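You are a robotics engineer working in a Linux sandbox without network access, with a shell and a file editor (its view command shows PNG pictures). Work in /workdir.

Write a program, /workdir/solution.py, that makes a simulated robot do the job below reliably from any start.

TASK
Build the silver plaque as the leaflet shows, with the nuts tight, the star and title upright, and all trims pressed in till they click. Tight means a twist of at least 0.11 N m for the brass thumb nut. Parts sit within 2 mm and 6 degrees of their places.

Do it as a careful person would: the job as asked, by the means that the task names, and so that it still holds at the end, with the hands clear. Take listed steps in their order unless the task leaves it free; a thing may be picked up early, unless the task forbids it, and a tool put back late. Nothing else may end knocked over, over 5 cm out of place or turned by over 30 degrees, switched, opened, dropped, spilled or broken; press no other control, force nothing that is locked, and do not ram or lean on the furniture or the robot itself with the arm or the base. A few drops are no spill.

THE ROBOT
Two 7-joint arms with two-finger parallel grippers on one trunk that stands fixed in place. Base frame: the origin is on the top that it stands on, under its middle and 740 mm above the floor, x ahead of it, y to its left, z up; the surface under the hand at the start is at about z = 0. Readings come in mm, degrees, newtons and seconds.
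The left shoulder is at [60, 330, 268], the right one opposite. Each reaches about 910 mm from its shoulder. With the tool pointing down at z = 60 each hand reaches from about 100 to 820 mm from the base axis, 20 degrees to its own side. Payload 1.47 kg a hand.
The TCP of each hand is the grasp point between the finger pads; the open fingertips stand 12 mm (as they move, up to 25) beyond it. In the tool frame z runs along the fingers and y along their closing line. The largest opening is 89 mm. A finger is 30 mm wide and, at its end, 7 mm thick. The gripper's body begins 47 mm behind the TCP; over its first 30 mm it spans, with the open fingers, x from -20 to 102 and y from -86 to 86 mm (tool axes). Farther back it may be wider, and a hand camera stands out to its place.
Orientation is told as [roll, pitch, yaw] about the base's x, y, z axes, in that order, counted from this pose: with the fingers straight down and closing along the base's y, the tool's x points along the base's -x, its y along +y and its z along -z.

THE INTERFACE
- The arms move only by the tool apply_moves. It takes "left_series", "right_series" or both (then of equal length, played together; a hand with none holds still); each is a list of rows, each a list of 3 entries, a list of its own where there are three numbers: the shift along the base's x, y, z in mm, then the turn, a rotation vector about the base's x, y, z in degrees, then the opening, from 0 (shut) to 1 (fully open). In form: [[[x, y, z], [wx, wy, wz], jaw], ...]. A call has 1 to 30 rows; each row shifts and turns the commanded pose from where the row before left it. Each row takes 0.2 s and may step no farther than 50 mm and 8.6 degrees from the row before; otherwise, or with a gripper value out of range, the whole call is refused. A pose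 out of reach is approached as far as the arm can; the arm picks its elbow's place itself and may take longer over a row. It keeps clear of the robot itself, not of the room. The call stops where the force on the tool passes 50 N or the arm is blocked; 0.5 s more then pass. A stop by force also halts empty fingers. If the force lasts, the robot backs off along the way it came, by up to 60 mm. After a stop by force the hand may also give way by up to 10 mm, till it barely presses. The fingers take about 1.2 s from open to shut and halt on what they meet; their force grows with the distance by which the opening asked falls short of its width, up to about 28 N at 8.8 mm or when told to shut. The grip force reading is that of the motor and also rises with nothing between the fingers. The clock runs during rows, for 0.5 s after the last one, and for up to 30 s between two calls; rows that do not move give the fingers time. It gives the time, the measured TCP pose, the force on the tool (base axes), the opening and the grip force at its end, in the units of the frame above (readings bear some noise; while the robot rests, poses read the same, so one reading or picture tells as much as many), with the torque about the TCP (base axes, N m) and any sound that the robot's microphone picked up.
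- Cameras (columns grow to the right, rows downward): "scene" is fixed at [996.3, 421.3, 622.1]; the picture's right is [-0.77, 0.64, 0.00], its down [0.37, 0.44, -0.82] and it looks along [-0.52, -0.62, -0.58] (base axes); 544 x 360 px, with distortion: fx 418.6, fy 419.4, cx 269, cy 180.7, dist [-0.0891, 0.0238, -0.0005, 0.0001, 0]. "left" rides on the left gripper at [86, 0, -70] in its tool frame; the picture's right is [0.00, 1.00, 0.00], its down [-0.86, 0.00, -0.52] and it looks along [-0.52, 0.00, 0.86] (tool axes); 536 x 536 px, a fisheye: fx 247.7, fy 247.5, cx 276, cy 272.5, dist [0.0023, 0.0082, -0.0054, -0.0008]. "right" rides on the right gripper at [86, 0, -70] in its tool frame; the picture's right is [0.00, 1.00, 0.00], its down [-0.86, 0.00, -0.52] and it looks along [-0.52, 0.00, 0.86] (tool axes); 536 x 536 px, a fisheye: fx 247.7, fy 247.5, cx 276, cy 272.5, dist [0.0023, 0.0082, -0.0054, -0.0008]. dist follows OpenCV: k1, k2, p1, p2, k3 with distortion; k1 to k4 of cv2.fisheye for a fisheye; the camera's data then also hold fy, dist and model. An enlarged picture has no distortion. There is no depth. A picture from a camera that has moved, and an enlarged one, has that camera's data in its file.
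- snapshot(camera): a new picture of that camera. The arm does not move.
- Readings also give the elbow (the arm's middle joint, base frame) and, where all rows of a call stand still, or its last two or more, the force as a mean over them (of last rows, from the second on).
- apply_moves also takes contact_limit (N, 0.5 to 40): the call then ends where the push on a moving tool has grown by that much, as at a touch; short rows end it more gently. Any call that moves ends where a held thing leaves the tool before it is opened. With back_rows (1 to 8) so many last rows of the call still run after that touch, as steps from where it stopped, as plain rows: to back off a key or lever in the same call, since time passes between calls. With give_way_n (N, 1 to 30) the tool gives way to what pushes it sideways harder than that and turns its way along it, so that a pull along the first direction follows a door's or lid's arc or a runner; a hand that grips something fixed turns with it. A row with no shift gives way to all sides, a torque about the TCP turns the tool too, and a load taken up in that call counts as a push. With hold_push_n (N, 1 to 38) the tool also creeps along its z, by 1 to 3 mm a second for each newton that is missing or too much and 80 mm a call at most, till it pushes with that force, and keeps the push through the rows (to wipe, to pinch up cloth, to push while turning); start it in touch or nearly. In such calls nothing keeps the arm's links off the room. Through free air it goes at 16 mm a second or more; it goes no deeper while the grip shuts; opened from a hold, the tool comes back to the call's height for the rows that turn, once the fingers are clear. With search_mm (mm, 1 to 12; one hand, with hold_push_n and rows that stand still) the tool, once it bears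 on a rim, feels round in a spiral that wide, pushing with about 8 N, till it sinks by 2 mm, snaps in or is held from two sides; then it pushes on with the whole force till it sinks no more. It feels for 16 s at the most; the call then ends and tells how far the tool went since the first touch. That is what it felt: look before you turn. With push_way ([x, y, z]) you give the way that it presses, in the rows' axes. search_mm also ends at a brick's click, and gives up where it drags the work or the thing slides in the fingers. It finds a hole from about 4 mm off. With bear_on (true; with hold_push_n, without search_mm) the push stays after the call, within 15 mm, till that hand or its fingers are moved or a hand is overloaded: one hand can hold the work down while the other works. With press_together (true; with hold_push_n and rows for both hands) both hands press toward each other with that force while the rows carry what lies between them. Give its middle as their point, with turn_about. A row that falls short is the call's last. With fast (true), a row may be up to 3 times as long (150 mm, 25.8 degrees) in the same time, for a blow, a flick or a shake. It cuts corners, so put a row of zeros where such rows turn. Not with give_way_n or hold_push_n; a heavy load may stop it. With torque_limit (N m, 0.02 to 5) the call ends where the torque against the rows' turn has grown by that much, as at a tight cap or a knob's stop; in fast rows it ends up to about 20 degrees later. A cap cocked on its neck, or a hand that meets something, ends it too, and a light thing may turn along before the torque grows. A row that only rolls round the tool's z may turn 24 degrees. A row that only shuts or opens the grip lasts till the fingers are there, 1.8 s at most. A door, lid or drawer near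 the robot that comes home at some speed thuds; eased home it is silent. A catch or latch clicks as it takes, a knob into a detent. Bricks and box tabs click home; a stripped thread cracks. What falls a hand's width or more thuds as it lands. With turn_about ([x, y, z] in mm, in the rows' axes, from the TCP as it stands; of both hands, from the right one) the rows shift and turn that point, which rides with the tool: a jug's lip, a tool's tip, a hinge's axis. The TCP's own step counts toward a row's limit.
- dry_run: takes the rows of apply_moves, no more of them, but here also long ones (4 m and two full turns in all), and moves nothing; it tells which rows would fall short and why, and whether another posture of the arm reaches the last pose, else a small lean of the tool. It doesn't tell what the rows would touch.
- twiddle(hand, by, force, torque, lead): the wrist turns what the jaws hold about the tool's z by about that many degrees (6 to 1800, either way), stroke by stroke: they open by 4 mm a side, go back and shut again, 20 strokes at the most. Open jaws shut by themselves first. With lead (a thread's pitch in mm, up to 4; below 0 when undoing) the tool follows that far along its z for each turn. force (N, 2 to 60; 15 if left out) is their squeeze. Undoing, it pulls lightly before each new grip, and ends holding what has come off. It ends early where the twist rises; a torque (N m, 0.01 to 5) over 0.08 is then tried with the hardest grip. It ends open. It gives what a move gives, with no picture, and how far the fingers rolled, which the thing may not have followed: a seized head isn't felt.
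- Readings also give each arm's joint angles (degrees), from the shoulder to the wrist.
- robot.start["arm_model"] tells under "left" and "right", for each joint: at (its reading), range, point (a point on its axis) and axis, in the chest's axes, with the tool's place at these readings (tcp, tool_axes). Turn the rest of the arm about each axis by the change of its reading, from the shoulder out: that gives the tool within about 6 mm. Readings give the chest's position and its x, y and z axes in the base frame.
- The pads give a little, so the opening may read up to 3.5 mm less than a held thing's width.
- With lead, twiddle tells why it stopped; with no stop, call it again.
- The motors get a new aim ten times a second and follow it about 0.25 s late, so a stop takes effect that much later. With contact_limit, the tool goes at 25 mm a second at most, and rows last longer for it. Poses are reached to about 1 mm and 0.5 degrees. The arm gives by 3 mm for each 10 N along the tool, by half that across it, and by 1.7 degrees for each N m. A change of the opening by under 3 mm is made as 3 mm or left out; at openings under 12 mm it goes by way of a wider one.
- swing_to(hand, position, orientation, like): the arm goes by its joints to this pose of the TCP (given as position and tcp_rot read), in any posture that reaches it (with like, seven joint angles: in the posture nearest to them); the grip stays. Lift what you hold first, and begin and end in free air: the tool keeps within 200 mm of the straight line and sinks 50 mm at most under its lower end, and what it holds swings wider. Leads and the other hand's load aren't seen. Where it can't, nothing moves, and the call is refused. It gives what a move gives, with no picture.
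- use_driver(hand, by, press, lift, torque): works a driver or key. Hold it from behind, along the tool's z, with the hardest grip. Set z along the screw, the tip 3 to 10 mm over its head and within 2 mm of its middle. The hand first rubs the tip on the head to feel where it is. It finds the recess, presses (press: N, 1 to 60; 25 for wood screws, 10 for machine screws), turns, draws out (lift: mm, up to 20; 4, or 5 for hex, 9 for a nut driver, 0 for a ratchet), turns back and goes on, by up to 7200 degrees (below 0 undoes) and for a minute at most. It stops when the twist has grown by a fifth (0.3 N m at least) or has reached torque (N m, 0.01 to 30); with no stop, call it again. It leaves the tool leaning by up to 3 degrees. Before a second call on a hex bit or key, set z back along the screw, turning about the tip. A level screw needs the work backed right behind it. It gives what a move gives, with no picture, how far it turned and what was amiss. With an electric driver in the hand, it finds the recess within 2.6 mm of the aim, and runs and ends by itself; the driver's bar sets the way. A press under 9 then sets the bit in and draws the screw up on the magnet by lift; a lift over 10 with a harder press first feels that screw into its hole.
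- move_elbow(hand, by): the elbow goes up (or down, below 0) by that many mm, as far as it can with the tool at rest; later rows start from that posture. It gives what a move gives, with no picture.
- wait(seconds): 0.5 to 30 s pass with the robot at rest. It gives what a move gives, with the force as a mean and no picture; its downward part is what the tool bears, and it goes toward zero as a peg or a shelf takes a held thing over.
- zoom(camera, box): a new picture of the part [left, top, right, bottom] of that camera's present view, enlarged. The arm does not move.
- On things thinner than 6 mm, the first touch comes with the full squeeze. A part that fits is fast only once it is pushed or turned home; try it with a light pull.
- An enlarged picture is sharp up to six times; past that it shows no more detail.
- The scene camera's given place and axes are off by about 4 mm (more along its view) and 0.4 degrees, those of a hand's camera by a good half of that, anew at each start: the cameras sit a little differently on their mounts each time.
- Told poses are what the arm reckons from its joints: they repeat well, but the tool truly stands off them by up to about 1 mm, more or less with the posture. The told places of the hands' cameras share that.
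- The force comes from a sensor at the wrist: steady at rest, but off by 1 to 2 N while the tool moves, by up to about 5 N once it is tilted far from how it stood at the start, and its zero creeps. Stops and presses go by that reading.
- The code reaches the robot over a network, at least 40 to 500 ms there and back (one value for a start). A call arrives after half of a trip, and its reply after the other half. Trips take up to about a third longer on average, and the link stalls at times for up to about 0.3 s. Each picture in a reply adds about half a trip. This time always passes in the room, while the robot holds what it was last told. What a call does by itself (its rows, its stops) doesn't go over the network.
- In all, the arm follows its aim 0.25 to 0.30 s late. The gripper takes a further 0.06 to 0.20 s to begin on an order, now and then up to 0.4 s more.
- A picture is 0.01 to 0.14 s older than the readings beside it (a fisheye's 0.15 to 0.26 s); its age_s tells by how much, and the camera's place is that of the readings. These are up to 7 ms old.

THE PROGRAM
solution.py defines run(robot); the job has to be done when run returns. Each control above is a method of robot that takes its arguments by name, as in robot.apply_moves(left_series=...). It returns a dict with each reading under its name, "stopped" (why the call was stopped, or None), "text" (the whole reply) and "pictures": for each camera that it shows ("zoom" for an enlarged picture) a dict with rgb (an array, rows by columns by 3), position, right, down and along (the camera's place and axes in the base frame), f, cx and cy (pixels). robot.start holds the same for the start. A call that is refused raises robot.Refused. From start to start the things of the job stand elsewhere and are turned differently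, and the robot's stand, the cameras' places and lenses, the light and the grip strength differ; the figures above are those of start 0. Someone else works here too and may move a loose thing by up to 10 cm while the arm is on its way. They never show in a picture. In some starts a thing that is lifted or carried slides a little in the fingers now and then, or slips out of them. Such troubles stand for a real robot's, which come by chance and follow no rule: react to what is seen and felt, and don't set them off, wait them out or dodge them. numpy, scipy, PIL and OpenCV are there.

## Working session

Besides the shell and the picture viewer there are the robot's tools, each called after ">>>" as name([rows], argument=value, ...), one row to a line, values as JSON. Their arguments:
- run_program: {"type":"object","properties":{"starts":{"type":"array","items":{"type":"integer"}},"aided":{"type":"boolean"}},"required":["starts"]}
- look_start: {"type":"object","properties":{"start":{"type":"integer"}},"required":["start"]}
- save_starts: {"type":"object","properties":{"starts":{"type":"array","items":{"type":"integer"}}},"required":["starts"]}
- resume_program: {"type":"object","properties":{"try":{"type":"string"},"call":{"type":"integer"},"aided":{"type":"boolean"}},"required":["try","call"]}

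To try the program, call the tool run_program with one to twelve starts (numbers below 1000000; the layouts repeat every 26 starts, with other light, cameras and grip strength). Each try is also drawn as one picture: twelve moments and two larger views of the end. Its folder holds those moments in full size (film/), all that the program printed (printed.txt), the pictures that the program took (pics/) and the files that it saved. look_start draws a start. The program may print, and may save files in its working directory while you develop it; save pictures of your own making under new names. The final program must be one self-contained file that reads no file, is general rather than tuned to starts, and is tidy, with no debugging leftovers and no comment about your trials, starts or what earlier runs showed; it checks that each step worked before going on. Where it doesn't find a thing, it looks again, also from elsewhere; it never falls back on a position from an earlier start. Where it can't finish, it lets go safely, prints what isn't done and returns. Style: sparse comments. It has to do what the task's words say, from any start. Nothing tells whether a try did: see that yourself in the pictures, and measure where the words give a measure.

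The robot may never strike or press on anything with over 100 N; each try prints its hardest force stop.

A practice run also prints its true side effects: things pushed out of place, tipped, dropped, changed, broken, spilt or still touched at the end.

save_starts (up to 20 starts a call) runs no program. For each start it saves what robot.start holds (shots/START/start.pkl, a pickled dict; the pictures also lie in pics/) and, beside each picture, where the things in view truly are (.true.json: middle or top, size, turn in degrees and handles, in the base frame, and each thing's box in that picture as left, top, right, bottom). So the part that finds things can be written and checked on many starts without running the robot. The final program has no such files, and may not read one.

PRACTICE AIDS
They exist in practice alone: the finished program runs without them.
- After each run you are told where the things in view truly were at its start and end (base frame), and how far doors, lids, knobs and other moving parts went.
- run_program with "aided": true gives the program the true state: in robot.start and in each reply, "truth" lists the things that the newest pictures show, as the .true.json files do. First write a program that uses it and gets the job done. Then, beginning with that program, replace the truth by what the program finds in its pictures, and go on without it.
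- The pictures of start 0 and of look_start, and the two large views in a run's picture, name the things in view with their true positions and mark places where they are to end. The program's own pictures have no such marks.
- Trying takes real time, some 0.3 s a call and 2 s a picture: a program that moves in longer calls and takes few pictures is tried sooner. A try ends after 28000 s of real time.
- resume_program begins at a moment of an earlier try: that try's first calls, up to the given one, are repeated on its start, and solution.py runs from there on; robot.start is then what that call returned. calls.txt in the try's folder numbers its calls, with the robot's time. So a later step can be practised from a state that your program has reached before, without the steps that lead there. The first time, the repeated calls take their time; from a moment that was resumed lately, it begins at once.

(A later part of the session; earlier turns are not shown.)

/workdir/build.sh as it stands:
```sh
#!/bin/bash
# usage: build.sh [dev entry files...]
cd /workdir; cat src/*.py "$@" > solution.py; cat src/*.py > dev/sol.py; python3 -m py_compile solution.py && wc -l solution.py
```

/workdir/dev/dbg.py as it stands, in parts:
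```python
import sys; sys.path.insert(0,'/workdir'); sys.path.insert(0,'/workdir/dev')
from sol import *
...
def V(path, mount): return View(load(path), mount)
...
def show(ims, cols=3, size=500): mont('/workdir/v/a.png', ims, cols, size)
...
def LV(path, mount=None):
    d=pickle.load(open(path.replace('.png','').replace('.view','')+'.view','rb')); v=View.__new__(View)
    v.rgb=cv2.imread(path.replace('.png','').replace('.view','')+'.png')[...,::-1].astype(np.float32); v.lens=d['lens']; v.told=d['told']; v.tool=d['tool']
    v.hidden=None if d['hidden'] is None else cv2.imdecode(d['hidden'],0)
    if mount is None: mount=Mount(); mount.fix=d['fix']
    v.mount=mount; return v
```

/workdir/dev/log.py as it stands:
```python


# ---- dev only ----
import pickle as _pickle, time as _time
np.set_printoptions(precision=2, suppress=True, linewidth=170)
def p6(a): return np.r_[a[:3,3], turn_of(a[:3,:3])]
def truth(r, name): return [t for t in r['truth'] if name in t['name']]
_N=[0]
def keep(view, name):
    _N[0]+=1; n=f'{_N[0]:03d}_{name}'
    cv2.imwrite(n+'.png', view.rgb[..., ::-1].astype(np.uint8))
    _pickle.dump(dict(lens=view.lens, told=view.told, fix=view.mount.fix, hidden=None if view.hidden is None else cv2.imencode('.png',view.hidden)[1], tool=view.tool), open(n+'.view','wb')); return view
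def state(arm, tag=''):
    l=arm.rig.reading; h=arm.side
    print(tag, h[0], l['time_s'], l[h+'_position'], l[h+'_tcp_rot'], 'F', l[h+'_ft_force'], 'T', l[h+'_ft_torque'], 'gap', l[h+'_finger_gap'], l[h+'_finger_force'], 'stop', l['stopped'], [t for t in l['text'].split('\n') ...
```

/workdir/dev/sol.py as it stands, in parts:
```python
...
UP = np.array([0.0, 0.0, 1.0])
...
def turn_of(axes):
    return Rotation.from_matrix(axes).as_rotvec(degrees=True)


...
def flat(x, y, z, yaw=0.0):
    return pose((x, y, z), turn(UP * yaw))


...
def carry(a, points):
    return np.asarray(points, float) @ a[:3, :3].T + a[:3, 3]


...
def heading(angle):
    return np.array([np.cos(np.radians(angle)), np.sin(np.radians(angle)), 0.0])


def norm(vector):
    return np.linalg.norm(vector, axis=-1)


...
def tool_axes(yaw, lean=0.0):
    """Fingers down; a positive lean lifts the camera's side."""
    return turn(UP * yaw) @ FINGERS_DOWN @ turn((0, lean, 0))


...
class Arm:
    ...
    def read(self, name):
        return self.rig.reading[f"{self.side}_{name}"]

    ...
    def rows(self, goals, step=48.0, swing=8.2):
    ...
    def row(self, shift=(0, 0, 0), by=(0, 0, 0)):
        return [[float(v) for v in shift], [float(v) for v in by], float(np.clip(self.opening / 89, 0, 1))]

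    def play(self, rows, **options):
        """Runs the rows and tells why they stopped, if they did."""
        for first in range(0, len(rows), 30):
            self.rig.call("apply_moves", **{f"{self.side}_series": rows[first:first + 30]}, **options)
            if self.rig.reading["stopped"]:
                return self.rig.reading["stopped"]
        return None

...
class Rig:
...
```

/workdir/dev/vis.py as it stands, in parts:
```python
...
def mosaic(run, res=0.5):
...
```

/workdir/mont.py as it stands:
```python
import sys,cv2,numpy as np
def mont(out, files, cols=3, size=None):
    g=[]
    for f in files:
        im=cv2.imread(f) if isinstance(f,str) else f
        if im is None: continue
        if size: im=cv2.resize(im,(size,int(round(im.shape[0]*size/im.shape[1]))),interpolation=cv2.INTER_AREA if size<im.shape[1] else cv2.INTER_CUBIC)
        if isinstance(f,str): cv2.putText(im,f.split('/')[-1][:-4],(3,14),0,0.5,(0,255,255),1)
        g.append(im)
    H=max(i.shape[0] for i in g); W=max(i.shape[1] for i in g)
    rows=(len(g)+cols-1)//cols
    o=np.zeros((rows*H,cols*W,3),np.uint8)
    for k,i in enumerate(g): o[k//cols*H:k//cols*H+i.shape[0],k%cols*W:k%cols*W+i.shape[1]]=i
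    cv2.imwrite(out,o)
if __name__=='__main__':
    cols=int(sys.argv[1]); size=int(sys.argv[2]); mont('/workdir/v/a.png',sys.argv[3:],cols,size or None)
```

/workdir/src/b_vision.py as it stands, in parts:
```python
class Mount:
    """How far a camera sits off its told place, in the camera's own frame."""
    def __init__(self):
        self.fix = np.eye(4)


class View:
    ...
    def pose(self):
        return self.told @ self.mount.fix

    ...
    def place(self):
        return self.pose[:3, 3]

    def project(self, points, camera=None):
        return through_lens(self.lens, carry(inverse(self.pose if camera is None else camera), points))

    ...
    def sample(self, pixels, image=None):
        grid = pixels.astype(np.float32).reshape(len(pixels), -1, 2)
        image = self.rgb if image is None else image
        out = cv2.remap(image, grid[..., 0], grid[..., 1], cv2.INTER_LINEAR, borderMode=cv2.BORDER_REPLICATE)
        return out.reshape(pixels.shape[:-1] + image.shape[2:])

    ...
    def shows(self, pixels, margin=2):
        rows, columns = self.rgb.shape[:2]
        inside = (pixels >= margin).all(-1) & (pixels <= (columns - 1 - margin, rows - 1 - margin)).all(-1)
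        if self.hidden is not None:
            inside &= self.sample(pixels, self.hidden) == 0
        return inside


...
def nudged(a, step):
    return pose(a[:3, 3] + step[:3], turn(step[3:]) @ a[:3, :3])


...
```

```bash
cd /workdir/runs/011_start15; cut -c1-150 printed.txt | sed 's/stop stopped in row/STOP/' | head -75; ls *.png | head -40 | tr '\n' ' '; head -30 calls.txt | cut -c1-160
```

```text
{'name': 'plaque back', 'centre': [418.0, -35.0, 31.0], 'size': [126.0, 170.0, 63.0], 'yaw': 90.0, 'tilt': 0, 'foot_top_z': [0.0, 63.0]}
cal [ 390.69 -304.39   13.88   -0.03   -0.06 -179.94] 0.9039870947545368 [-0.4   2.09 -0.1   0.1   0.19 -0.13]
brown [ 390.76 -304.41   13.83    0.02    0.02 -179.95] 0.9816195575991085
at r 34.9 [428.7, -304.8, 35.8] [0.0, 0.0, -89.9] F [-0.2, -0.1, 0.1] T [0.0, -0.04, 0.0] gap 66.8 0.0 stop None []
grip r 36.6 [429.2, -304.6, 35.9] [0.0, -0.1, -90.4] F [0.1, -0.3, 2.3] T [0.0, -0.05, -0.02] gap 59.2 18.2 stop None []
lift r 39.7 [428.8, -304.3, 130.0] [-0.2, 0.1, -89.8] F [-0.4, -0.3, 0.0] T [0.04, -0.06, 0.0] gap 59.2 18.3 stop None []
board [417.46 -35.1    0.     0.     0.   179.8 ] 179.79605905191636 0.796516983288127
held [-0.77  0.44  0.18  0.06 -0.1  -0.28] 0.904954332236558
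hover r 52.6 [455.5, -34.9, 86.8] [-0.1, 0.0, -90.4] F [-0.2, -0.4, -0.1] T [0.06, -0.04, -0.01] gap 59.2 18.3 stop None []
in r 55.4 [455.0, -34.4, 79.0] [0.3, -0.3, -90.4] F [-0.3, -0.1, 0.0] T [0.01, -0.04, 0.0] gap 59.2 18.5 stop None []
down r 57.1 [454.9, -34.4, 71.8] [0.2, -0.3, -90.4] F [-0.4, -0.4, -0.2] T [0.03, -0.05, 0.0] gap 59.2 18.1 STOP 4 (right hand): the fo
open r 59.0 [455.1, -34.4, 72.1] [0.3, -0.3, -90.4] F [-0.4, -0.3, 0.0] T [0.04, -0.05, 0.0] gap 64.5 0.0 stop None []
placed [ 0.09 -0.17 20.11 -0.05 -0.06  0.09] 0.9192534803249487 real 78.74762487411499
mirror [ 548.7  -190.37   13.59    0.02    0.01  179.86] 0.8932164647130866
at r 77.0 [548.9, -190.8, 37.1] [-0.1, 0.6, -90.0] F [-0.2, -0.4, -0.1] T [0.05, -0.04, 0.0] gap 59.6 0.1 stop None []
grip r 78.2 [549.0, -190.8, 37.1] [-0.1, 0.6, -90.5] F [-0.3, -0.3, 0.1] T [0.05, -0.03, 0.0] gap 52.1 17.8 stop None []
lift r 81.4 [548.6, -190.3, 130.1] [0.0, -0.1, -90.0] F [-0.2, -0.2, -0.2] T [0.02, -0.03, -0.01] gap 52.1 18.3 stop None []
board [417.88 -35.16   0.     0.     0.   179.94] 179.94323846658511 0.777679200571523
held [-0.12  1.28  0.5  -0.2   0.48 -0.26] 0.9192011511934459
hover r 94.1 [398.9, -33.8, 75.8] [-0.4, 0.5, -90.2] F [-0.2, -0.3, -0.1] T [0.05, -0.02, -0.01] gap 52.1 18.7 stop None []
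in r 98.0 [398.8, -34.6, 61.9] [-0.4, 0.5, -90.2] F [-0.2, -0.1, 0.0] T [0.01, -0.03, -0.01] gap 52.1 18.3 stop None []
down r 100.0 [398.9, -34.1, 47.6] [-0.4, 0.3, -90.2] F [-0.4, -0.6, 0.8] T [0.0, -0.07, -0.02] gap 52.1 17.9 STOP 5 (right hand): the f
open r 101.8 [399.0, -34.1, 47.5] [-0.8, 0.5, -90.2] F [-0.4, -0.3, 0.1] T [0.03, -0.07, 0.0] gap 58.0 0.1 stop None []
placed [18.33 -0.39 30.36 -0.88 -0.08 -0.25] 0.7469646310456767 real 137.08121609687805
black [ 548.99 -418.06   13.48    0.02    0.02 -179.98] 0.8778224929199134
at r 120.9 [583.5, -418.3, 34.5] [-0.2, -0.3, -89.9] F [-0.1, -0.2, 0.2] T [0.05, -0.01, 0.0] gap 72.0 0.1 stop None []
grip r 122.7 [583.6, -418.3, 34.6] [-0.2, -0.3, -89.9] F [0.0, -0.4, 0.5] T [0.07, -0.02, -0.01] gap 64.0 18.4 stop None []
lift r 125.8 [583.5, -418.6, 130.3] [0.1, 0.0, -89.9] F [-0.1, -0.3, -0.2] T [0.04, -0.01, -0.01] gap 64.0 17.6 stop None []
board [417.45 -34.93   0.     0.     0.   179.93] 179.92583897516943 0.7979498898118663
held [ 0.77  0.43  0.04 -0.04 -0.12 -0.09] 0.7844431746768001
hover r 139.3 [453.3, -34.2, 85.4] [-0.5, -0.2, -90.0] F [-0.3, -0.3, 0.0] T [0.04, -0.05, 0.0] gap 64.0 18.5 stop None []
in r 142.0 [452.1, -34.8, 78.6] [0.2, -0.1, -89.9] F [-0.2, -0.2, -0.2] T [0.01, -0.03, 0.0] gap 64.0 17.9 stop None []
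down r 143.7 [452.5, -34.9, 71.0] [0.2, -0.1, -90.0] F [0.0, -0.2, 0.2] T [0.03, -0.01, 0.0] gap 64.0 17.9 STOP 4 (right hand): the for
open r 145.8 [452.6, -34.8, 71.3] [0.2, -0.1, -89.5] F [-0.1, -0.2, 0.0] T [0.03, -0.02, 0.0] gap 69.9 0.1 stop None []
placed [ 0.35 -0.35 25.15  0.23  0.46  0.18] 0.45502669987231886 real 194.2188220024109
blue [ 390.77 -190.48   13.99    0.08    0.03 -179.95] 0.9338714186186082
at r 163.8 [427.2, -189.3, 35.7] [0.1, 0.0, -89.9] F [-0.2, -0.3, 0.0] T [0.04, -0.03, 0.0] gap 69.9 0.0 stop None []
grip r 165.8 [428.1, -190.0, 36.1] [-0.1, 0.2, -89.9] F [-0.3, -0.3, 0.3] T [0.04, -0.03, 0.0] gap 60.9 27.3 stop None []
lift r 169.0 [427.8, -190.6, 130.5] [0.0, -0.6, -89.8] F [0.0, -0.1, -0.5] T [0.01, -0.01, 0.0] gap 60.9 27.7 stop None []
board [417.38 -34.93   0.     0.     0.   179.91] 179.90513331568286 0.8349169353427806
held [-0.56  0.93  0.01  0.06 -0.17 -0.01] 0.9118297561833607
hover r 181.8 [453.5, -33.4, 86.4] [0.0, 0.3, -90.3] F [-0.1, -0.5, -0.3] T [0.06, 0.0, 0.0] gap 60.9 27.4 stop None []
in r 184.4 [454.5, -34.0, 79.9] [0.1, 0.4, -89.7] F [-0.3, -0.4, -0.1] T [0.08, -0.02, -0.01] gap 60.9 27.0 stop None []
down r 186.1 [454.3, -34.1, 72.6] [-0.1, 0.3, -89.8] F [-0.8, -0.6, 0.5] T [0.05, 0.02, -0.04] gap 60.9 27.6 STOP 4 (right hand): the f
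open r 187.9 [454.3, -33.9, 72.6] [-0.1, 0.3, -89.8] F [-0.3, -0.3, 0.1] T [0.05, -0.04, -0.01] gap 66.8 0.1 stop None []
placed [ 0.07  0.19 30.48 -0.16 -0.01  0.  ] 0.8387061711863587 real 246.23866748809814
red [ 548.61 -303.88   13.74    0.04    0.04 -179.96] 0.9473208579651239
at r 206.0 [586.4, -304.0, 35.7] [0.0, 0.2, -90.0] F [-0.1, -0.3, -0.1] T [0.05, -0.02, 0.0] gap 66.8 0.1 stop None []
grip r 207.7 [586.3, -304.0, 35.7] [0.0, 0.2, -90.0] F [-0.3, -0.5, 0.3] T [0.07, -0.04, 0.0] gap 58.0 17.9 stop None []
lift r 210.9 [587.1, -304.4, 130.6] [-0.3, -0.2, -90.0] F [-0.2, -0.4, -0.4] T [0.05, -0.01, 0.0] gap 58.0 18.4 stop None []
board [418.22 -35.03   0.     0.     0.   179.96] 179.96002790299178 0.8218678275662264
held [ 0.65  0.87 -0.1   0.09 -0.16 -0.1 ] 0.8848195797989462
hover r 224.0 [456.3, -34.4, 85.8] [0.1, 0.2, -90.0] F [-0.2, -0.5, -0.2] T [0.08, -0.03, 0.01] gap 58.0 17.9 stop None []
in r 226.8 [456.2, -34.5, 80.3] [0.4, 0.6, -89.5] F [-0.5, -0.4, -0.1] T [0.02, -0.01, -0.02] gap 58.0 17.7 stop None []
down r 228.4 [456.2, -34.9, 72.9] [0.2, 0.4, -89.8] F [-0.4, -0.5, 0.0] T [0.04, 0.0, 0.0] gap 58.0 17.6 STOP 4 (right hand): the force
open r 230.4 [456.3, -34.7, 73.1] [0.3, 0.5, -89.8] F [-0.2, -0.4, -0.1] T [0.05, -0.03, -0.01] gap 64.0 0.1 stop None []
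placed [ 1.05  0.33 35.64 -0.16  0.26  0.06] 0.813911052836391 real 313.3520803451538
silver [ 391.14 -418.28   14.26    0.01    0.02 -179.93] 0.9341566180753184
at r 249.4 [430.3, -418.5, 36.2] [0.0, -0.1, -89.8] F [0.0, -0.3, -0.1] T [0.04, -0.01, -0.01] gap 61.1 0.0 stop None []
grip r 251.4 [430.5, -418.5, 36.3] [0.0, -0.1, -89.8] F [0.0, -0.2, 0.1] T [0.03, 0.01, -0.01] gap 54.8 15.9 stop None []
lift r 254.9 [430.9, -418.3, 130.2] [-0.1, 0.6, -90.2] F [0.0, -0.4, -0.4] T [0.08, -0.01, -0.01] gap 54.8 16.0 stop None []
board [ 417.86  -35.07    0.     -0.     -0.   -179.82] -179.81530254385274 0.8369958888847767
held [ 0.43  0.68 -0.5   0.22 -0.12  0.03] 0.8122023125241935
hover r 268.7 [457.3, -34.9, 87.0] [0.4, 0.4, -89.8] F [0.1, -0.5, -0.3] T [0.08, 0.02, 0.0] gap 54.8 15.8 stop None []
in r 271.3 [458.0, -34.7, 79.7] [0.1, 0.0, -89.8] F [0.0, -0.5, -0.2] T [0.07, 0.0, 0.0] gap 54.8 15.9 stop None []
down r 273.2 [457.3, -35.0, 63.6] [0.0, 0.0, -89.8] F [0.0, -0.5, 0.1] T [0.08, 0.0, -0.01] gap 54.8 16.5 stop None []
seat r 274.6 [457.4, -34.9, 63.2] [0.0, -0.1, -89.8] F [-0.1, -0.3, 0.4] T [0.05, 0.01, -0.02] gap 54.8 16.2 STOP 3 (right hand): the f
   z off 2.5830416601367574
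open r 276.7 [457.4, -35.0, 63.1] [0.0, -0.1, -89.8] F [-0.2, -0.4, 0.0] T [0.07, -0.03, -0.01] gap 60.5 0.0 stop None []
placed [ 0.18 -0.02 40.97  0.18  0.21 -0.07] 0.9119364596566911 real 392.95152592658997
001_cal.png 002_cal.png 003_cal.png 004_cal.png 005_cal.png 006_brown.png 007_board.png 008_held.png 009_hover.png 010_seat.png 011_after.png 012_mirror.png 013_board.png 014_held.png 015_hover.png 016_seat.png 017_after.png 018_black.png 019_board.png 020_held.png 021_hover.png 022_seat.png 023_after.png 024_blue.png 025_board.png 026_held.png 027_hover.png 028_seat.png 029_after.png 030_red.png 031_board.png 032_held.png 033_hover.png 034_seat.png 035_after.png 036_silver.png 037_board.png 038_held.png 039_hover.png 040_seat.png 1 3.2 s apply_moves
2 6.0 s apply_moves
3 6.3 s zoom
4 8.4 s apply_moves
5 8.8 s zoom
6 13.9 s apply_moves
7 14.2 s zoom
8 16.3 s apply_moves
9 16.7 s zoom
10 20.2 s apply_moves
11 20.5 s zoom
12 24.1 s apply_moves
13 24.5 s zoom
14 26.6 s apply_moves
15 28.2 s apply_moves
16 29.5 s apply_moves
17 30.9 s apply_moves
18 32.2 s apply_moves
19 33.5 s apply_moves
20 34.9 s apply_moves
21 36.6 s apply_moves
22 38.2 s apply_moves
23 39.7 s apply_moves
24 41.6 s apply_moves
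25 42.0 s zoom
26 42.5 s zoom
27 44.4 s apply_moves
28 46.1 s apply_moves
29 47.4 s apply_moves
30 48.7 s apply_moves
```

```bash
cd /workdir; cat > dev/e7.py <<'E'
def run(robot):
    rig=Rig(robot); L=rig.left; rng=np.random.default_rng(0); out=[]
    G=pose((480,250,120),tool_axes(150))
    L.play(L.rows([G])+[L.row()]*2); cmd=G.copy()
    def do(tag,rows):
        nonlocal cmd
        L.play(rows)
        for r in rows: cmd=nudged(cmd,np.r_[r[0],r[1]])
        a=L.at; e=np.r_[a[:3,3]-cmd[:3,3],turn_of(a[:3,:3]@cmd[:3,:3].T)]
        out.append((tag,cmd.copy(),a,L.read('joint angles'))); print(tag,e,L.read('joint angles'))
    do('0',[L.row()]); do('0',[L.row()]*5)
    for ax in (0,2,5):
        for s in [1]*4+[-1]*6+[1]*2:
            d=np.zeros(6); d[ax]=s*(0.5 if ax<3 else 0.3); do(f'ax{ax}{s:+d}',[L.row(d[:3],d[3:])])
    for k in range(6):
        d=np.r_[rng.normal(size=3)*10,rng.normal(size=3)*3]
        do('move',[L.row(d[:3],d[3:]),L.row(-d[:3],-d[3:]),L.row()])
        u=np.array([1,1,1,.7,.7,.7])*rng.choice([-1,1],6); rows=[]; last=0
        for amp in (2,-1.6,1.2,-.9,.6,-.4,.2,0):
            rows.append(L.row(u[:3]*(amp-last),u[3:]*(amp-last))); last=amp
        do('   dither',rows)
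    for k in range(2):
        do('up',[L.row((0,0,10))]*2)
        for j in range(5): do('down',[L.row((0,0,-2))]*2)
    _pickle.dump(out,open('arm.pkl','wb'))
E
./build.sh dev/log.py dev/e7.py
```

```text
509 solution.py
```

>>> run_program(starts=[15])

```text
start 15: the program ran to its end; ended at 87 s after 63 calls; force stops 0; side effects: none; picture: runs/012_start15/film.png
truly, at the start (base frame, mm): plaque back middle [418.0, -35.0, 31.0], turned 90.0 degrees; brown window card middle [391.0, -305.0, 17.0], turned 90.0 degrees; black window card middle [549.0, -419.0, 17.0], turned 90.0 degrees; blue window card middle [391.0, -191.0, 17.0], turned 90.0 degrees; red window card middle [549.0, -305.0, 17.0], turned 90.0 degrees; silver window card middle [391.0, -419.0, 17.0], turned 90.0 degrees; mirror tile middle [549.0, -191.0, 16.0], turned 90.0 degrees; black collar middle [574.0, 140.0, 10.0], turned 147.0 degrees; black collar middle [397.0, 133.0, 10.0], turned -9.0 degrees; black collar middle [536.0, 292.0, 10.0], turned 109.0 degrees; black collar middle [619.0, 110.0, 4.0], turned -25.0 degrees; brass thumb nut middle [578.0, 64.0, 8.0], turned 113.0 degrees; brass thumb nut middle [467.0, 110.0, 14.0], turned 64.0 degrees; brass thumb nut middle [511.0, 220.0, 14.0], turned 90.0 degrees; brass thumb nut middle [497.0, 317.0, 9.0], turned 175.0 degrees; blue gem stud middle [507.0, 58.0, 8.0], turned -38.0 degrees
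truly, at the end (base frame, mm): plaque back middle [418.0, -35.0, 31.0], turned 90.0 degrees; brown window card middle [391.0, -305.0, 17.0], turned 90.0 degrees; black window card middle [549.0, -419.0, 17.0], turned 90.0 degrees; blue window card middle [391.0, -191.0, 17.0], turned 90.0 degrees; red window card middle [549.0, -305.0, 17.0], turned 90.0 degrees; silver window card middle [391.0, -419.0, 17.0], turned 90.0 degrees; mirror tile middle [549.0, -191.0, 16.0], turned 90.0 degrees; black collar middle [574.0, 140.0, 10.0], turned 147.0 degrees; black collar middle [397.0, 133.0, 10.0], turned -9.0 degrees; black collar middle [536.0, 292.0, 10.0], turned 109.0 degrees; black collar middle [619.0, 110.0, 4.0], turned -25.0 degrees; brass thumb nut middle [578.0, 64.0, 8.0], turned 113.0 degrees; brass thumb nut middle [467.0, 110.0, 14.0], turned 64.0 degrees; brass thumb nut middle [511.0, 220.0, 14.0], turned 90.0 degrees; brass thumb nut middle [497.0, 317.0, 9.0], turned 175.0 degrees; blue gem stud middle [507.0, 58.0, 8.0], turned -38.0 degrees
 135.1, 0.0, 43.6, -18.7]
ax5-1 [ 0.3  -1.1   0.8   0.02 -0.36 -0.1 ] [20.2, 0.9, -9.3, 135.1, 0.0, 43.6, -19.2]
ax5-1 [ 0.3  -1.1   0.8   0.02 -0.36  0.2 ] [20.2, 0.9, -9.3, 135.1, 0.0, 43.6, -19.2]
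ax5-1 [ 0.3  -1.1   0.7   0.02 -0.36  0.  ] [20.2, 0.9, -9.3, 135.1, 0.0, 43.6, -19.7]
ax5+1 [ 0.3  -1.1   0.7   0.02 -0.36 -0.3 ] [20.2, 0.9, -9.3, 135.1, 0.0, 43.6, -19.7]
ax5+1 [ 0.3  -1.1   0.7   0.02 -0.36 -0.1 ] [20.2, 0.9, -9.3, 135.1, 0.0, 43.6, -19.2]
move [-0.1  -1.2   1.2   0.17 -0.1   0.1 ] [20.2, 0.9, -9.2, 135.0, -0.1, 44.0, -18.8]
   dither [-0.1  -0.5   1.1  -0.05 -0.09  0.1 ] [20.0, 1.0, -9.2, 135.0, 0.3, 44.0, -19.3]
move [ 0.2  -0.4   0.9   0.19  0.12  0.2 ] [19.8, 1.2, -8.9, 134.7, 0.0, 44.3, -19.0]
   dither [ 0.   -1.2   0.5   0.14  0.04 -0.1 ] [19.7, 1.1, -8.8, 134.9, 0.1, 44.0, -19.2]
move [-0.1  -0.6   1.4  -0.14 -0.04 -0.2 ] [19.5, 0.9, -8.7, 135.0, 0.5, 44.0, -19.8]
   dither [-0.1  -0.6   0.8  -0.15 -0.26  0.  ] [19.5, 0.9, -8.6, 135.2, 0.3, 43.6, -19.4]
move [ 0.2  -0.4   0.5  -0.14 -0.04 -0.1 ] [19.3, 1.1, -8.5, 135.0, 0.4, 43.9, -19.7]
   dither [ 0.4  -0.4   0.8  -0.14 -0.04  0.2 ] [19.3, 1.1, -8.5, 134.9, 0.4, 43.9, -19.4]
move [ 0.3  -1.2   1.3   0.22 -0.01 -0.  ] [19.5, 1.0, -8.5, 134.9, -0.1, 44.1, -18.9]
   dither [ 0.1  -0.8   0.8  -0.22  0.01  0.1 ] [19.4, 1.0, -8.6, 135.0, 0.5, 44.0, -19.5]
move [ 0.2  -0.5   1.2   0.31 -0.06 -0.1 ] [19.3, 1.0, -8.4, 134.9, -0.2, 44.1, -19.0]
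   dither [ 0.6 -0.9  0.7  0.  -0.  -0.1] [19.2, 1.2, -8.3, 134.8, 0.2, 44.0, -19.3]
up [ 0.1 -0.9  1.   0.  -0.  -0.1] [19.2, -1.1, -8.2, 133.6, -0.3, 47.4, -19.0]
down [ 0.6 -0.9  0.6  0.  -0.  -0.1] [19.1, -0.6, -8.2, 133.8, -0.2, 46.7, -19.1]
down [ 0.2  -0.7   0.9   0.05  0.09 -0.1 ] [19.1, -0.2, -8.2, 134.1, -0.1, 46.2, -19.1]
down [ 0.6 -0.8  0.5  0.  -0.  -0.1] [19.1, 0.3, -8.2, 134.3, 0.0, 45.4, -19.2]
down [ 0.2 -0.7  1.3  0.  -0.  -0.1] [19.1, 0.6, -8.2, 134.6, 0.1, 44.8, -19.3]
down [ 0.2 -0.5  1.2  0.  -0.  -0.1] [19.1, 1.1, -8.2, 134.8, 0.2, 44.1, -19.4]
up [ 0.1  -0.5   1.1   0.04 -0.14 -0.1 ] [19.0, -1.1, -8.1, 133.6, -0.3, 47.4, -19.0]
down [ 0.6 -0.7  1.   0.  -0.  -0.1] [19.0, -0.7, -8.1, 133.8, -0.2, 46.9, -19.1]
down [ 0.5 -0.4  0.8  0.  -0.  -0.1] [18.9, -0.2, -8.1, 134.1, -0.1, 46.1, -19.2]
down [ 0.2 -1.6  0.6  0.  -0.  -0.1] [19.0, 0.2, -8.0, 134.4, 0.0, 45.4, -19.1]
down [-0.5 -0.8  0.6  0.  -0.  -0.1] [18.9, 0.6, -8.0, 134.8, 0.1, 44.7, -19.2]
down [-0.1 -0.9  1.5  0.  -0.  -0.1] [18.9, 1.0, -8.0, 134.9, 0.1, 44.2, -19.3]
```

```bash
cd /workdir/runs/012_start15; cat printed.txt | cut -c1-110 | head -42
```

```text
0 [ 0.5  -1.1   1.3   0.07 -0.27 -0.1 ] [20.3, 0.9, -9.4, 135.1, 0.0, 43.7, -19.2]
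0 [ 0.5  -1.1   1.3   0.07 -0.27 -0.1 ] [20.3, 0.9, -9.4, 135.1, 0.0, 43.7, -19.2]
ax0+1 [ 0.   -1.1   1.3   0.07 -0.27 -0.1 ] [20.3, 0.9, -9.4, 135.1, 0.0, 43.7, -19.2]
ax0+1 [ 0.6  -0.6   1.3   0.07 -0.27 -0.1 ] [20.3, 1.1, -9.4, 134.8, 0.1, 43.8, -19.3]
ax0+1 [ 0.1  -0.6   1.3   0.07 -0.27 -0.1 ] [20.3, 1.1, -9.4, 134.8, 0.1, 43.8, -19.3]
ax0+1 [-0.3  -0.6   1.3   0.07 -0.27 -0.1 ] [20.3, 1.1, -9.4, 134.8, 0.1, 43.8, -19.3]
ax0-1 [ 0.1  -0.6   1.3   0.07 -0.27 -0.1 ] [20.3, 1.1, -9.4, 134.8, 0.1, 43.8, -19.3]
ax0-1 [ 0.7  -0.6   1.3   0.07 -0.27 -0.1 ] [20.3, 1.1, -9.4, 134.8, 0.1, 43.8, -19.3]
ax0-1 [-0.1  -0.9   1.3   0.02 -0.36 -0.1 ] [20.3, 0.9, -9.3, 135.1, 0.0, 43.7, -19.2]
ax0-1 [ 0.4  -0.8   1.2   0.07 -0.27 -0.1 ] [20.3, 0.9, -9.3, 135.1, 0.0, 43.7, -19.2]
ax0-1 [ 0.9  -0.8   1.2   0.07 -0.27 -0.1 ] [20.3, 0.9, -9.3, 135.1, 0.0, 43.7, -19.2]
ax0-1 [ 0.4  -0.3   1.    0.07 -0.27 -0.1 ] [20.3, 0.7, -9.4, 135.3, 0.0, 43.7, -19.2]
ax0+1 [-0.1  -0.3   1.    0.07 -0.27 -0.1 ] [20.3, 0.7, -9.4, 135.3, 0.0, 43.7, -19.2]
ax0+1 [ 0.1  -1.    1.1   0.07 -0.27 -0.1 ] [20.3, 0.9, -9.3, 135.1, 0.0, 43.7, -19.2]
ax2+1 [ 0.2  -0.9   0.6   0.07 -0.27 -0.1 ] [20.3, 0.9, -9.3, 135.1, 0.0, 43.7, -19.2]
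ax2+1 [ 0.2  -1.    1.2   0.07 -0.27 -0.1 ] [20.3, 0.8, -9.3, 135.1, 0.0, 43.9, -19.1]
ax2+1 [ 0.2  -1.    0.6   0.07 -0.27 -0.1 ] [20.3, 0.8, -9.3, 135.1, 0.0, 43.9, -19.1]
ax2+1 [ 0.2  -0.9   1.1   0.07 -0.27 -0.1 ] [20.3, 0.7, -9.3, 135.0, 0.0, 44.0, -19.1]
ax2-1 [ 0.2  -0.9   1.6   0.07 -0.27 -0.1 ] [20.3, 0.7, -9.3, 135.0, 0.0, 44.0, -19.1]
ax2-1 [ 0.1  -1.    0.9   0.07 -0.27 -0.1 ] [20.3, 0.8, -9.3, 135.1, 0.0, 43.8, -19.1]
ax2-1 [ 0.1  -1.1   1.4   0.07 -0.27 -0.1 ] [20.3, 0.8, -9.3, 135.1, 0.0, 43.8, -19.1]
ax2-1 [ 0.2  -1.    0.9   0.07 -0.27 -0.1 ] [20.3, 0.9, -9.3, 135.1, 0.0, 43.7, -19.2]
ax2-1 [ 0.2  -1.    1.5   0.07 -0.27 -0.1 ] [20.3, 0.9, -9.3, 135.1, 0.0, 43.7, -19.2]
ax2-1 [ 0.1  -1.1   1.    0.07 -0.27 -0.1 ] [20.3, 1.1, -9.3, 135.2, 0.1, 43.5, -19.2]
ax2+1 [ 0.1  -1.1   0.6   0.07 -0.27 -0.1 ] [20.3, 1.0, -9.3, 135.2, 0.1, 43.5, -19.2]
ax2+1 [ 0.2  -1.    0.9   0.07 -0.27 -0.1 ] [20.3, 0.9, -9.3, 135.1, 0.0, 43.7, -19.2]
ax5+1 [ 0.3  -1.    0.8   0.07 -0.27  0.1 ] [20.3, 0.9, -9.3, 135.1, 0.0, 43.7, -18.7]
ax5+1 [ 0.3  -1.    0.8   0.08 -0.27 -0.2 ] [20.3, 0.9, -9.3, 135.1, 0.0, 43.7, -18.7]
ax5+1 [ 0.3  -1.    0.8   0.08 -0.27  0.  ] [20.3, 0.9, -9.3, 135.1, 0.0, 43.6, -18.1]
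ax5+1 [ 0.3  -1.    0.8   0.08 -0.27 -0.3 ] [20.3, 0.9, -9.3, 135.1, 0.0, 43.6, -18.2]
ax5-1 [ 0.3  -1.    0.8   0.08 -0.27  0.  ] [20.3, 0.9, -9.3, 135.1, 0.0, 43.6, -18.2]
ax5-1 [ 0.3  -1.    0.8   0.08 -0.27  0.3 ] [20.3, 0.9, -9.3, 135.1, 0.0, 43.6, -18.2]
ax5-1 [ 0.3  -1.    0.8   0.07 -0.27  0.1 ] [20.3, 0.9, -9.3, 135.1, 0.0, 43.6, -18.7]
ax5-1 [ 0.3  -1.1   0.8   0.02 -0.36 -0.1 ] [20.2, 0.9, -9.3, 135.1, 0.0, 43.6, -19.2]
ax5-1 [ 0.3  -1.1   0.8   0.02 -0.36  0.2 ] [20.2, 0.9, -9.3, 135.1, 0.0, 43.6, -19.2]
ax5-1 [ 0.3  -1.1   0.7   0.02 -0.36  0.  ] [20.2, 0.9, -9.3, 135.1, 0.0, 43.6, -19.7]
ax5+1 [ 0.3  -1.1   0.7   0.02 -0.36 -0.3 ] [20.2, 0.9, -9.3, 135.1, 0.0, 43.6, -19.7]
ax5+1 [ 0.3  -1.1   0.7   0.02 -0.36 -0.1 ] [20.2, 0.9, -9.3, 135.1, 0.0, 43.6, -19.2]
move [-0.1  -1.2   1.2   0.17 -0.1   0.1 ] [20.2, 0.9, -9.2, 135.0, -0.1, 44.0, -18.8]
   dither [-0.1  -0.5   1.1  -0.05 -0.09  0.1 ] [20.0, 1.0, -9.2, 135.0, 0.3, 44.0, -19.3]
move [ 0.2  -0.4   0.9   0.19  0.12  0.2 ] [19.8, 1.2, -8.9, 134.7, 0.0, 44.3, -19.0]
   dither [ 0.   -1.2   0.5   0.14  0.04 -0.1 ] [19.7, 1.1, -8.8, 134.9, 0.1, 44.0, -19.2]
```

```bash
cd /workdir
cat > /tmp/t4.py <<'E'
import sys; sys.path.insert(0,'/workdir/dev')
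from dbg import *
from vis import mosaic
def rundir(i): return f'runs/005_start{i}' if i<2 else f'runs/006_start{i}' if i<14 else f'runs/007_start{i}'
ims=[]
for i in (0,2,5,9,12,15,17,20,23):
    im=mosaic(rundir(i),0.6); cv2.putText(im,str(i),(5,25),0,.9,(0,255,255),2); ims.append(im)
show(ims,3,620)
E
python3 /tmp/t4.py
```

```text
(no output)
```

View /workdir/v/a.png

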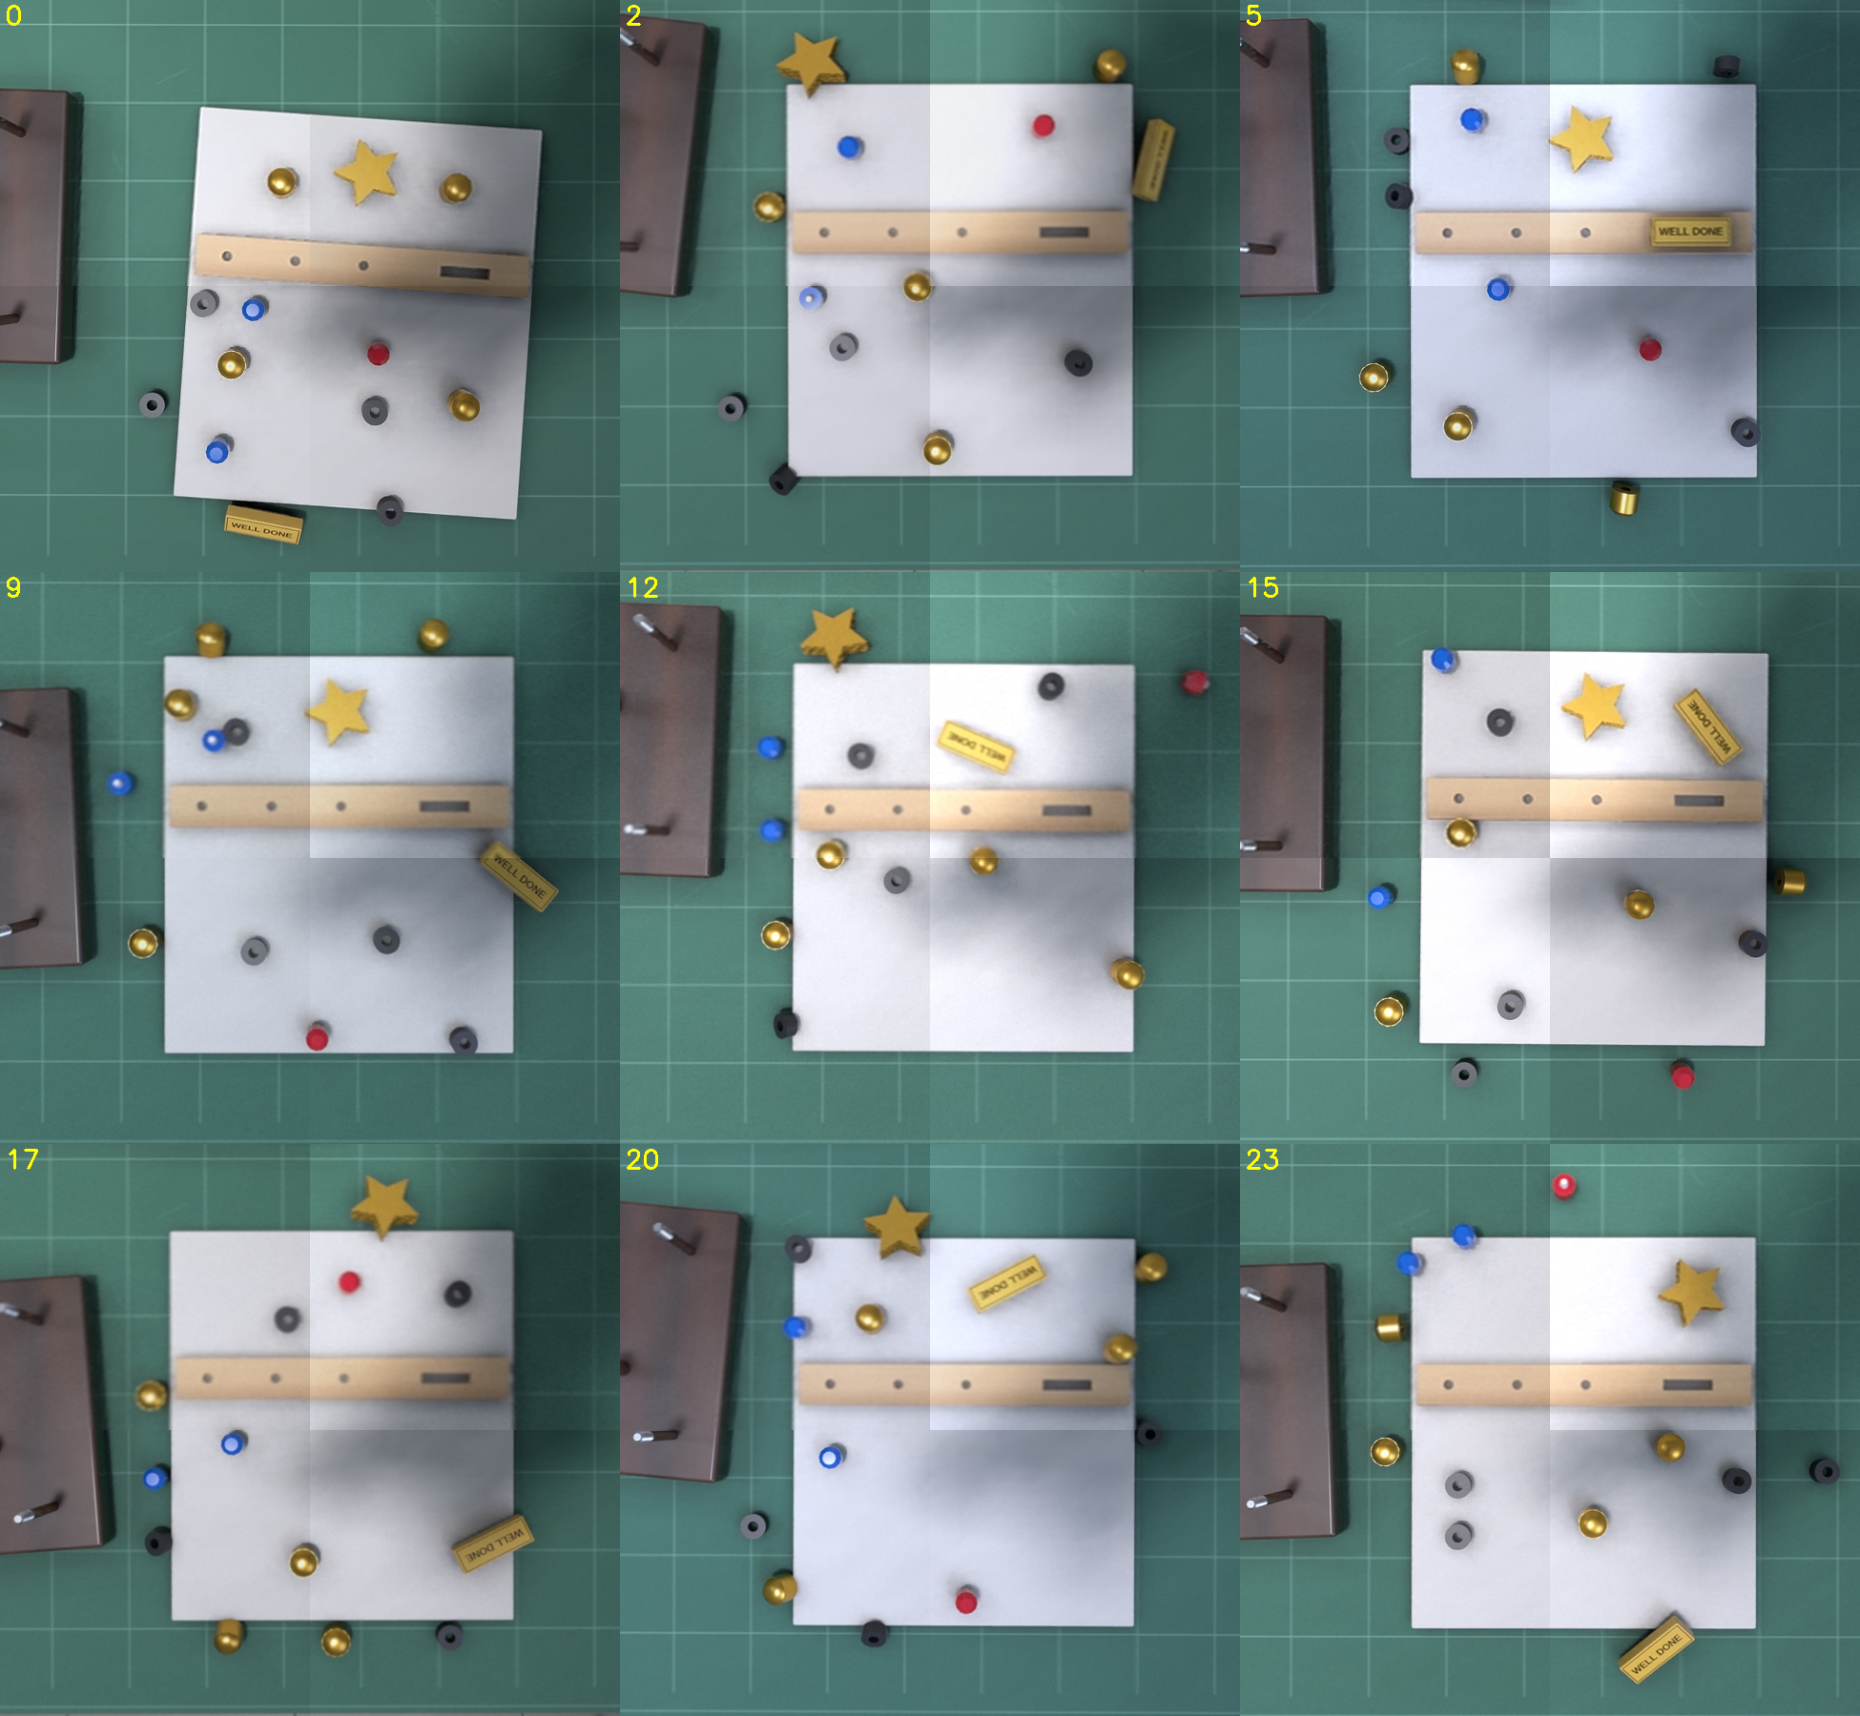

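```bash
cd /workdir; cat > src/d_finding.py <<'E'


def ramp(value, low, high):
    return np.clip((value - low) / (high - low), 0, 1)


def disc(radius):
    return cv2.getStructuringElement(cv2.MORPH_ELLIPSE, (2 * int(radius) + 1,) * 2)


def white_of(rgb):
    """The camera's colour cast, from the brightest of the nearly grey pixels."""
    pixels = cv2.blur(rgb, (5, 5)).reshape(-1, 3)
    top = pixels.max(1)
    pixels = pixels[(top - pixels.min(1) < 0.22 * top) & (top < 245) & (top > 90)]
    if len(pixels) < 500:
        return np.ones(3, np.float32)
    white = np.median(pixels[pixels[:, 1] >= np.median(pixels[:, 1])], 0)
    return white / white.mean()


def evidence(rgb, colour, scale):
    """How much each pixel, at scale pixels per mm, looks like a part of that colour."""
    r, g, b = cv2.split(cv2.GaussianBlur(rgb, (0, 0), 0.8))
    top = np.maximum(np.maximum(r, g), b) + 15
    if colour == "gold":
        return ramp((np.minimum(1.15 * r, g) - b) / top, 0.17, 0.29)
    if colour == "red":
        return ramp((r - 1.3 * g + 0.3 * np.minimum(b, g + 20)) / top, 0.18, 0.32)
    if colour == "blue":
        return ramp((b - np.maximum(r, g)) / top, 0.10, 0.22)
    if colour == "wood":
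        return ramp((r - b) / top, 0.08, 0.16) * ramp((r - g) / top, 0.02, 0.07) * ramp((g - b) / top, 0.30, 0.22)
    not_mat = ramp((g - r) / top, 0.17, 0.09)
    grey = not_mat * ramp((r - b) / top, 0.14, 0.07) * ramp((b - g) / top, 0.22, 0.14)
    around = spread(g, cv2.MORPH_CLOSE, 13 * scale)
    darker = ramp(1 - g / (around + 1), 0.12, 0.28)
    alone = 1 - spread(not_mat * ramp(g / (around + 1), 0.7, 0.85), cv2.MORPH_OPEN, 11 * scale)
    return grey * np.maximum(darker, alone * ramp(g / np.percentile(g, 98), 0.95, 0.75))


def spread(image, operation, radius):
    """A morphological operation with a wide disc, worked out on a smaller picture."""
    shrink = max(1.0, radius / 16)
    small = cv2.resize(image, None, fx=1 / shrink, fy=1 / shrink, interpolation=cv2.INTER_AREA)
    return cv2.resize(cv2.morphologyEx(small, operation, disc(radius / shrink)), image.shape[::-1])


class TopView:
    """A view laid out on the level z, with rows along x and columns along y."""

    def __init__(self, view, low, high, z, cell=0.6):
        self.low, self.z, self.cell = np.array(low[:2], float), z, cell
        x, y = np.meshgrid(*(np.arange(a, b, cell) for a, b in zip(low[:2], high[:2])), indexing="ij")
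        self.points = np.dstack([x, y, np.full_like(x, z)])
        pixels = view.project(self.points)
        self.rgb = view.sample(pixels) / view.mount.white
        self.shown = view.shows(pixels, 0)

    def stamp(self, outline, size):
        mask = np.zeros((2 * size + 1,) * 2, np.uint8)
        corners = ((outline[:, 1::-1] / self.cell + size) * 16).round().astype(np.int32)
        return cv2.fillPoly(mask, [corners], 1, shift=4).astype(np.float32)

    def matches(self, seen, outline, yaws, least):
        """Poses at which the outline is filled, and its surroundings are not, best first."""
        size, scores = int((norm(outline[:, :2]).max() + 7) / self.cell), []
        for yaw in yaws:
            inside = self.stamp(carry(flat(0, 0, 0, yaw), outline), size)
            around = cv2.dilate(inside, disc(6 / self.cell)) - cv2.dilate(inside, disc(2.5 / self.cell))
            scores.append(cv2.filter2D(seen * self.shown, -1, inside / inside.sum() - 1.2 * around / around.sum()))
        return self.peaks(np.array(scores), yaws, least, 10)

    def peaks(self, scores, yaws, least, spacing):
        best, found = scores.max(0) * self.shown, []
        while len(found) < 12:
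            at = np.unravel_index(best.argmax(), best.shape)
            if best[at] < least:
                break
            found.append((float(best[at]), flat(*self.points[at], yaws[scores[:, at[0], at[1]].argmax()])))
            best[norm(self.points - self.points[at]) < spacing] = 0
        return found
E
cat >> src/c_parts.py <<'E'


def star_outline(z):
    return np.array([(22.0, 10.0)[k % 2] * heading(36 * k) + UP * z for k in range(10)])
E
sed -i 's/        self.fix = np.eye(4)/        self.fix = np.eye(4)\n        self.white = np.ones(3, np.float32)/' src/b_vision.py
./build.sh
cat >> dev/dbg.py <<'E'
def rundir(i): return f'/workdir/runs/005_start{i}' if i<2 else f'/workdir/runs/006_start{i}' if i<14 else f'/workdir/runs/007_start{i}'
E
cat > /tmp/t5.py <<'E'
import sys; sys.path.insert(0,'/workdir/dev')
from dbg import *
ims=[]
for i in map(int,sys.argv[1:]):
    m=Mount(); vs=[V(f'{rundir(i)}/t{a}',m) for a in ('00','01','10','11')]; m.white=white_of(np.vstack([v.rgb for v in vs])); print(i,m.white)
    yc=vs[0].place[1]; out=None
    for v in vs:
        t=TopView(v,(300,yc-195),(660,yc+195),10); e={c:evidence(t.rgb,c,1/t.cell)*t.shown for c in ('gold','red','blue','black','wood')}
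        im=e['gold'][...,None]*[0,220,255]+e['red'][...,None]*[0,0,255]+e['blue'][...,None]*[255,60,0]+e['black'][...,None]*[255,255,255]+e['wood'][...,None]*[0,90,0]
        out=im if out is None else np.maximum(out,im)
    im=np.clip(out,0,255).astype(np.uint8); cv2.putText(im,str(i),(5,25),0,.9,(0,255,255),2); ims.append(im)
show(ims,3,500)
E
time python3 /tmp/t5.py 0 2 5 9 12 15 17 20 23
```

```text
556 solution.py
0 [0.99 0.99 1.02]
2 [0.98 0.98 1.03]
5 [0.96 0.97 1.07]
9 [0.96 0.99 1.04]
12 [0.99 0.99 1.02]
15 [0.99 0.99 1.02]
17 [0.99 0.99 1.02]
20 [0.97 0.98 1.05]
23 [0.99 0.99 1.03]
real	0m5.967s
user	0m6.010s
sys	0m0.264s
```

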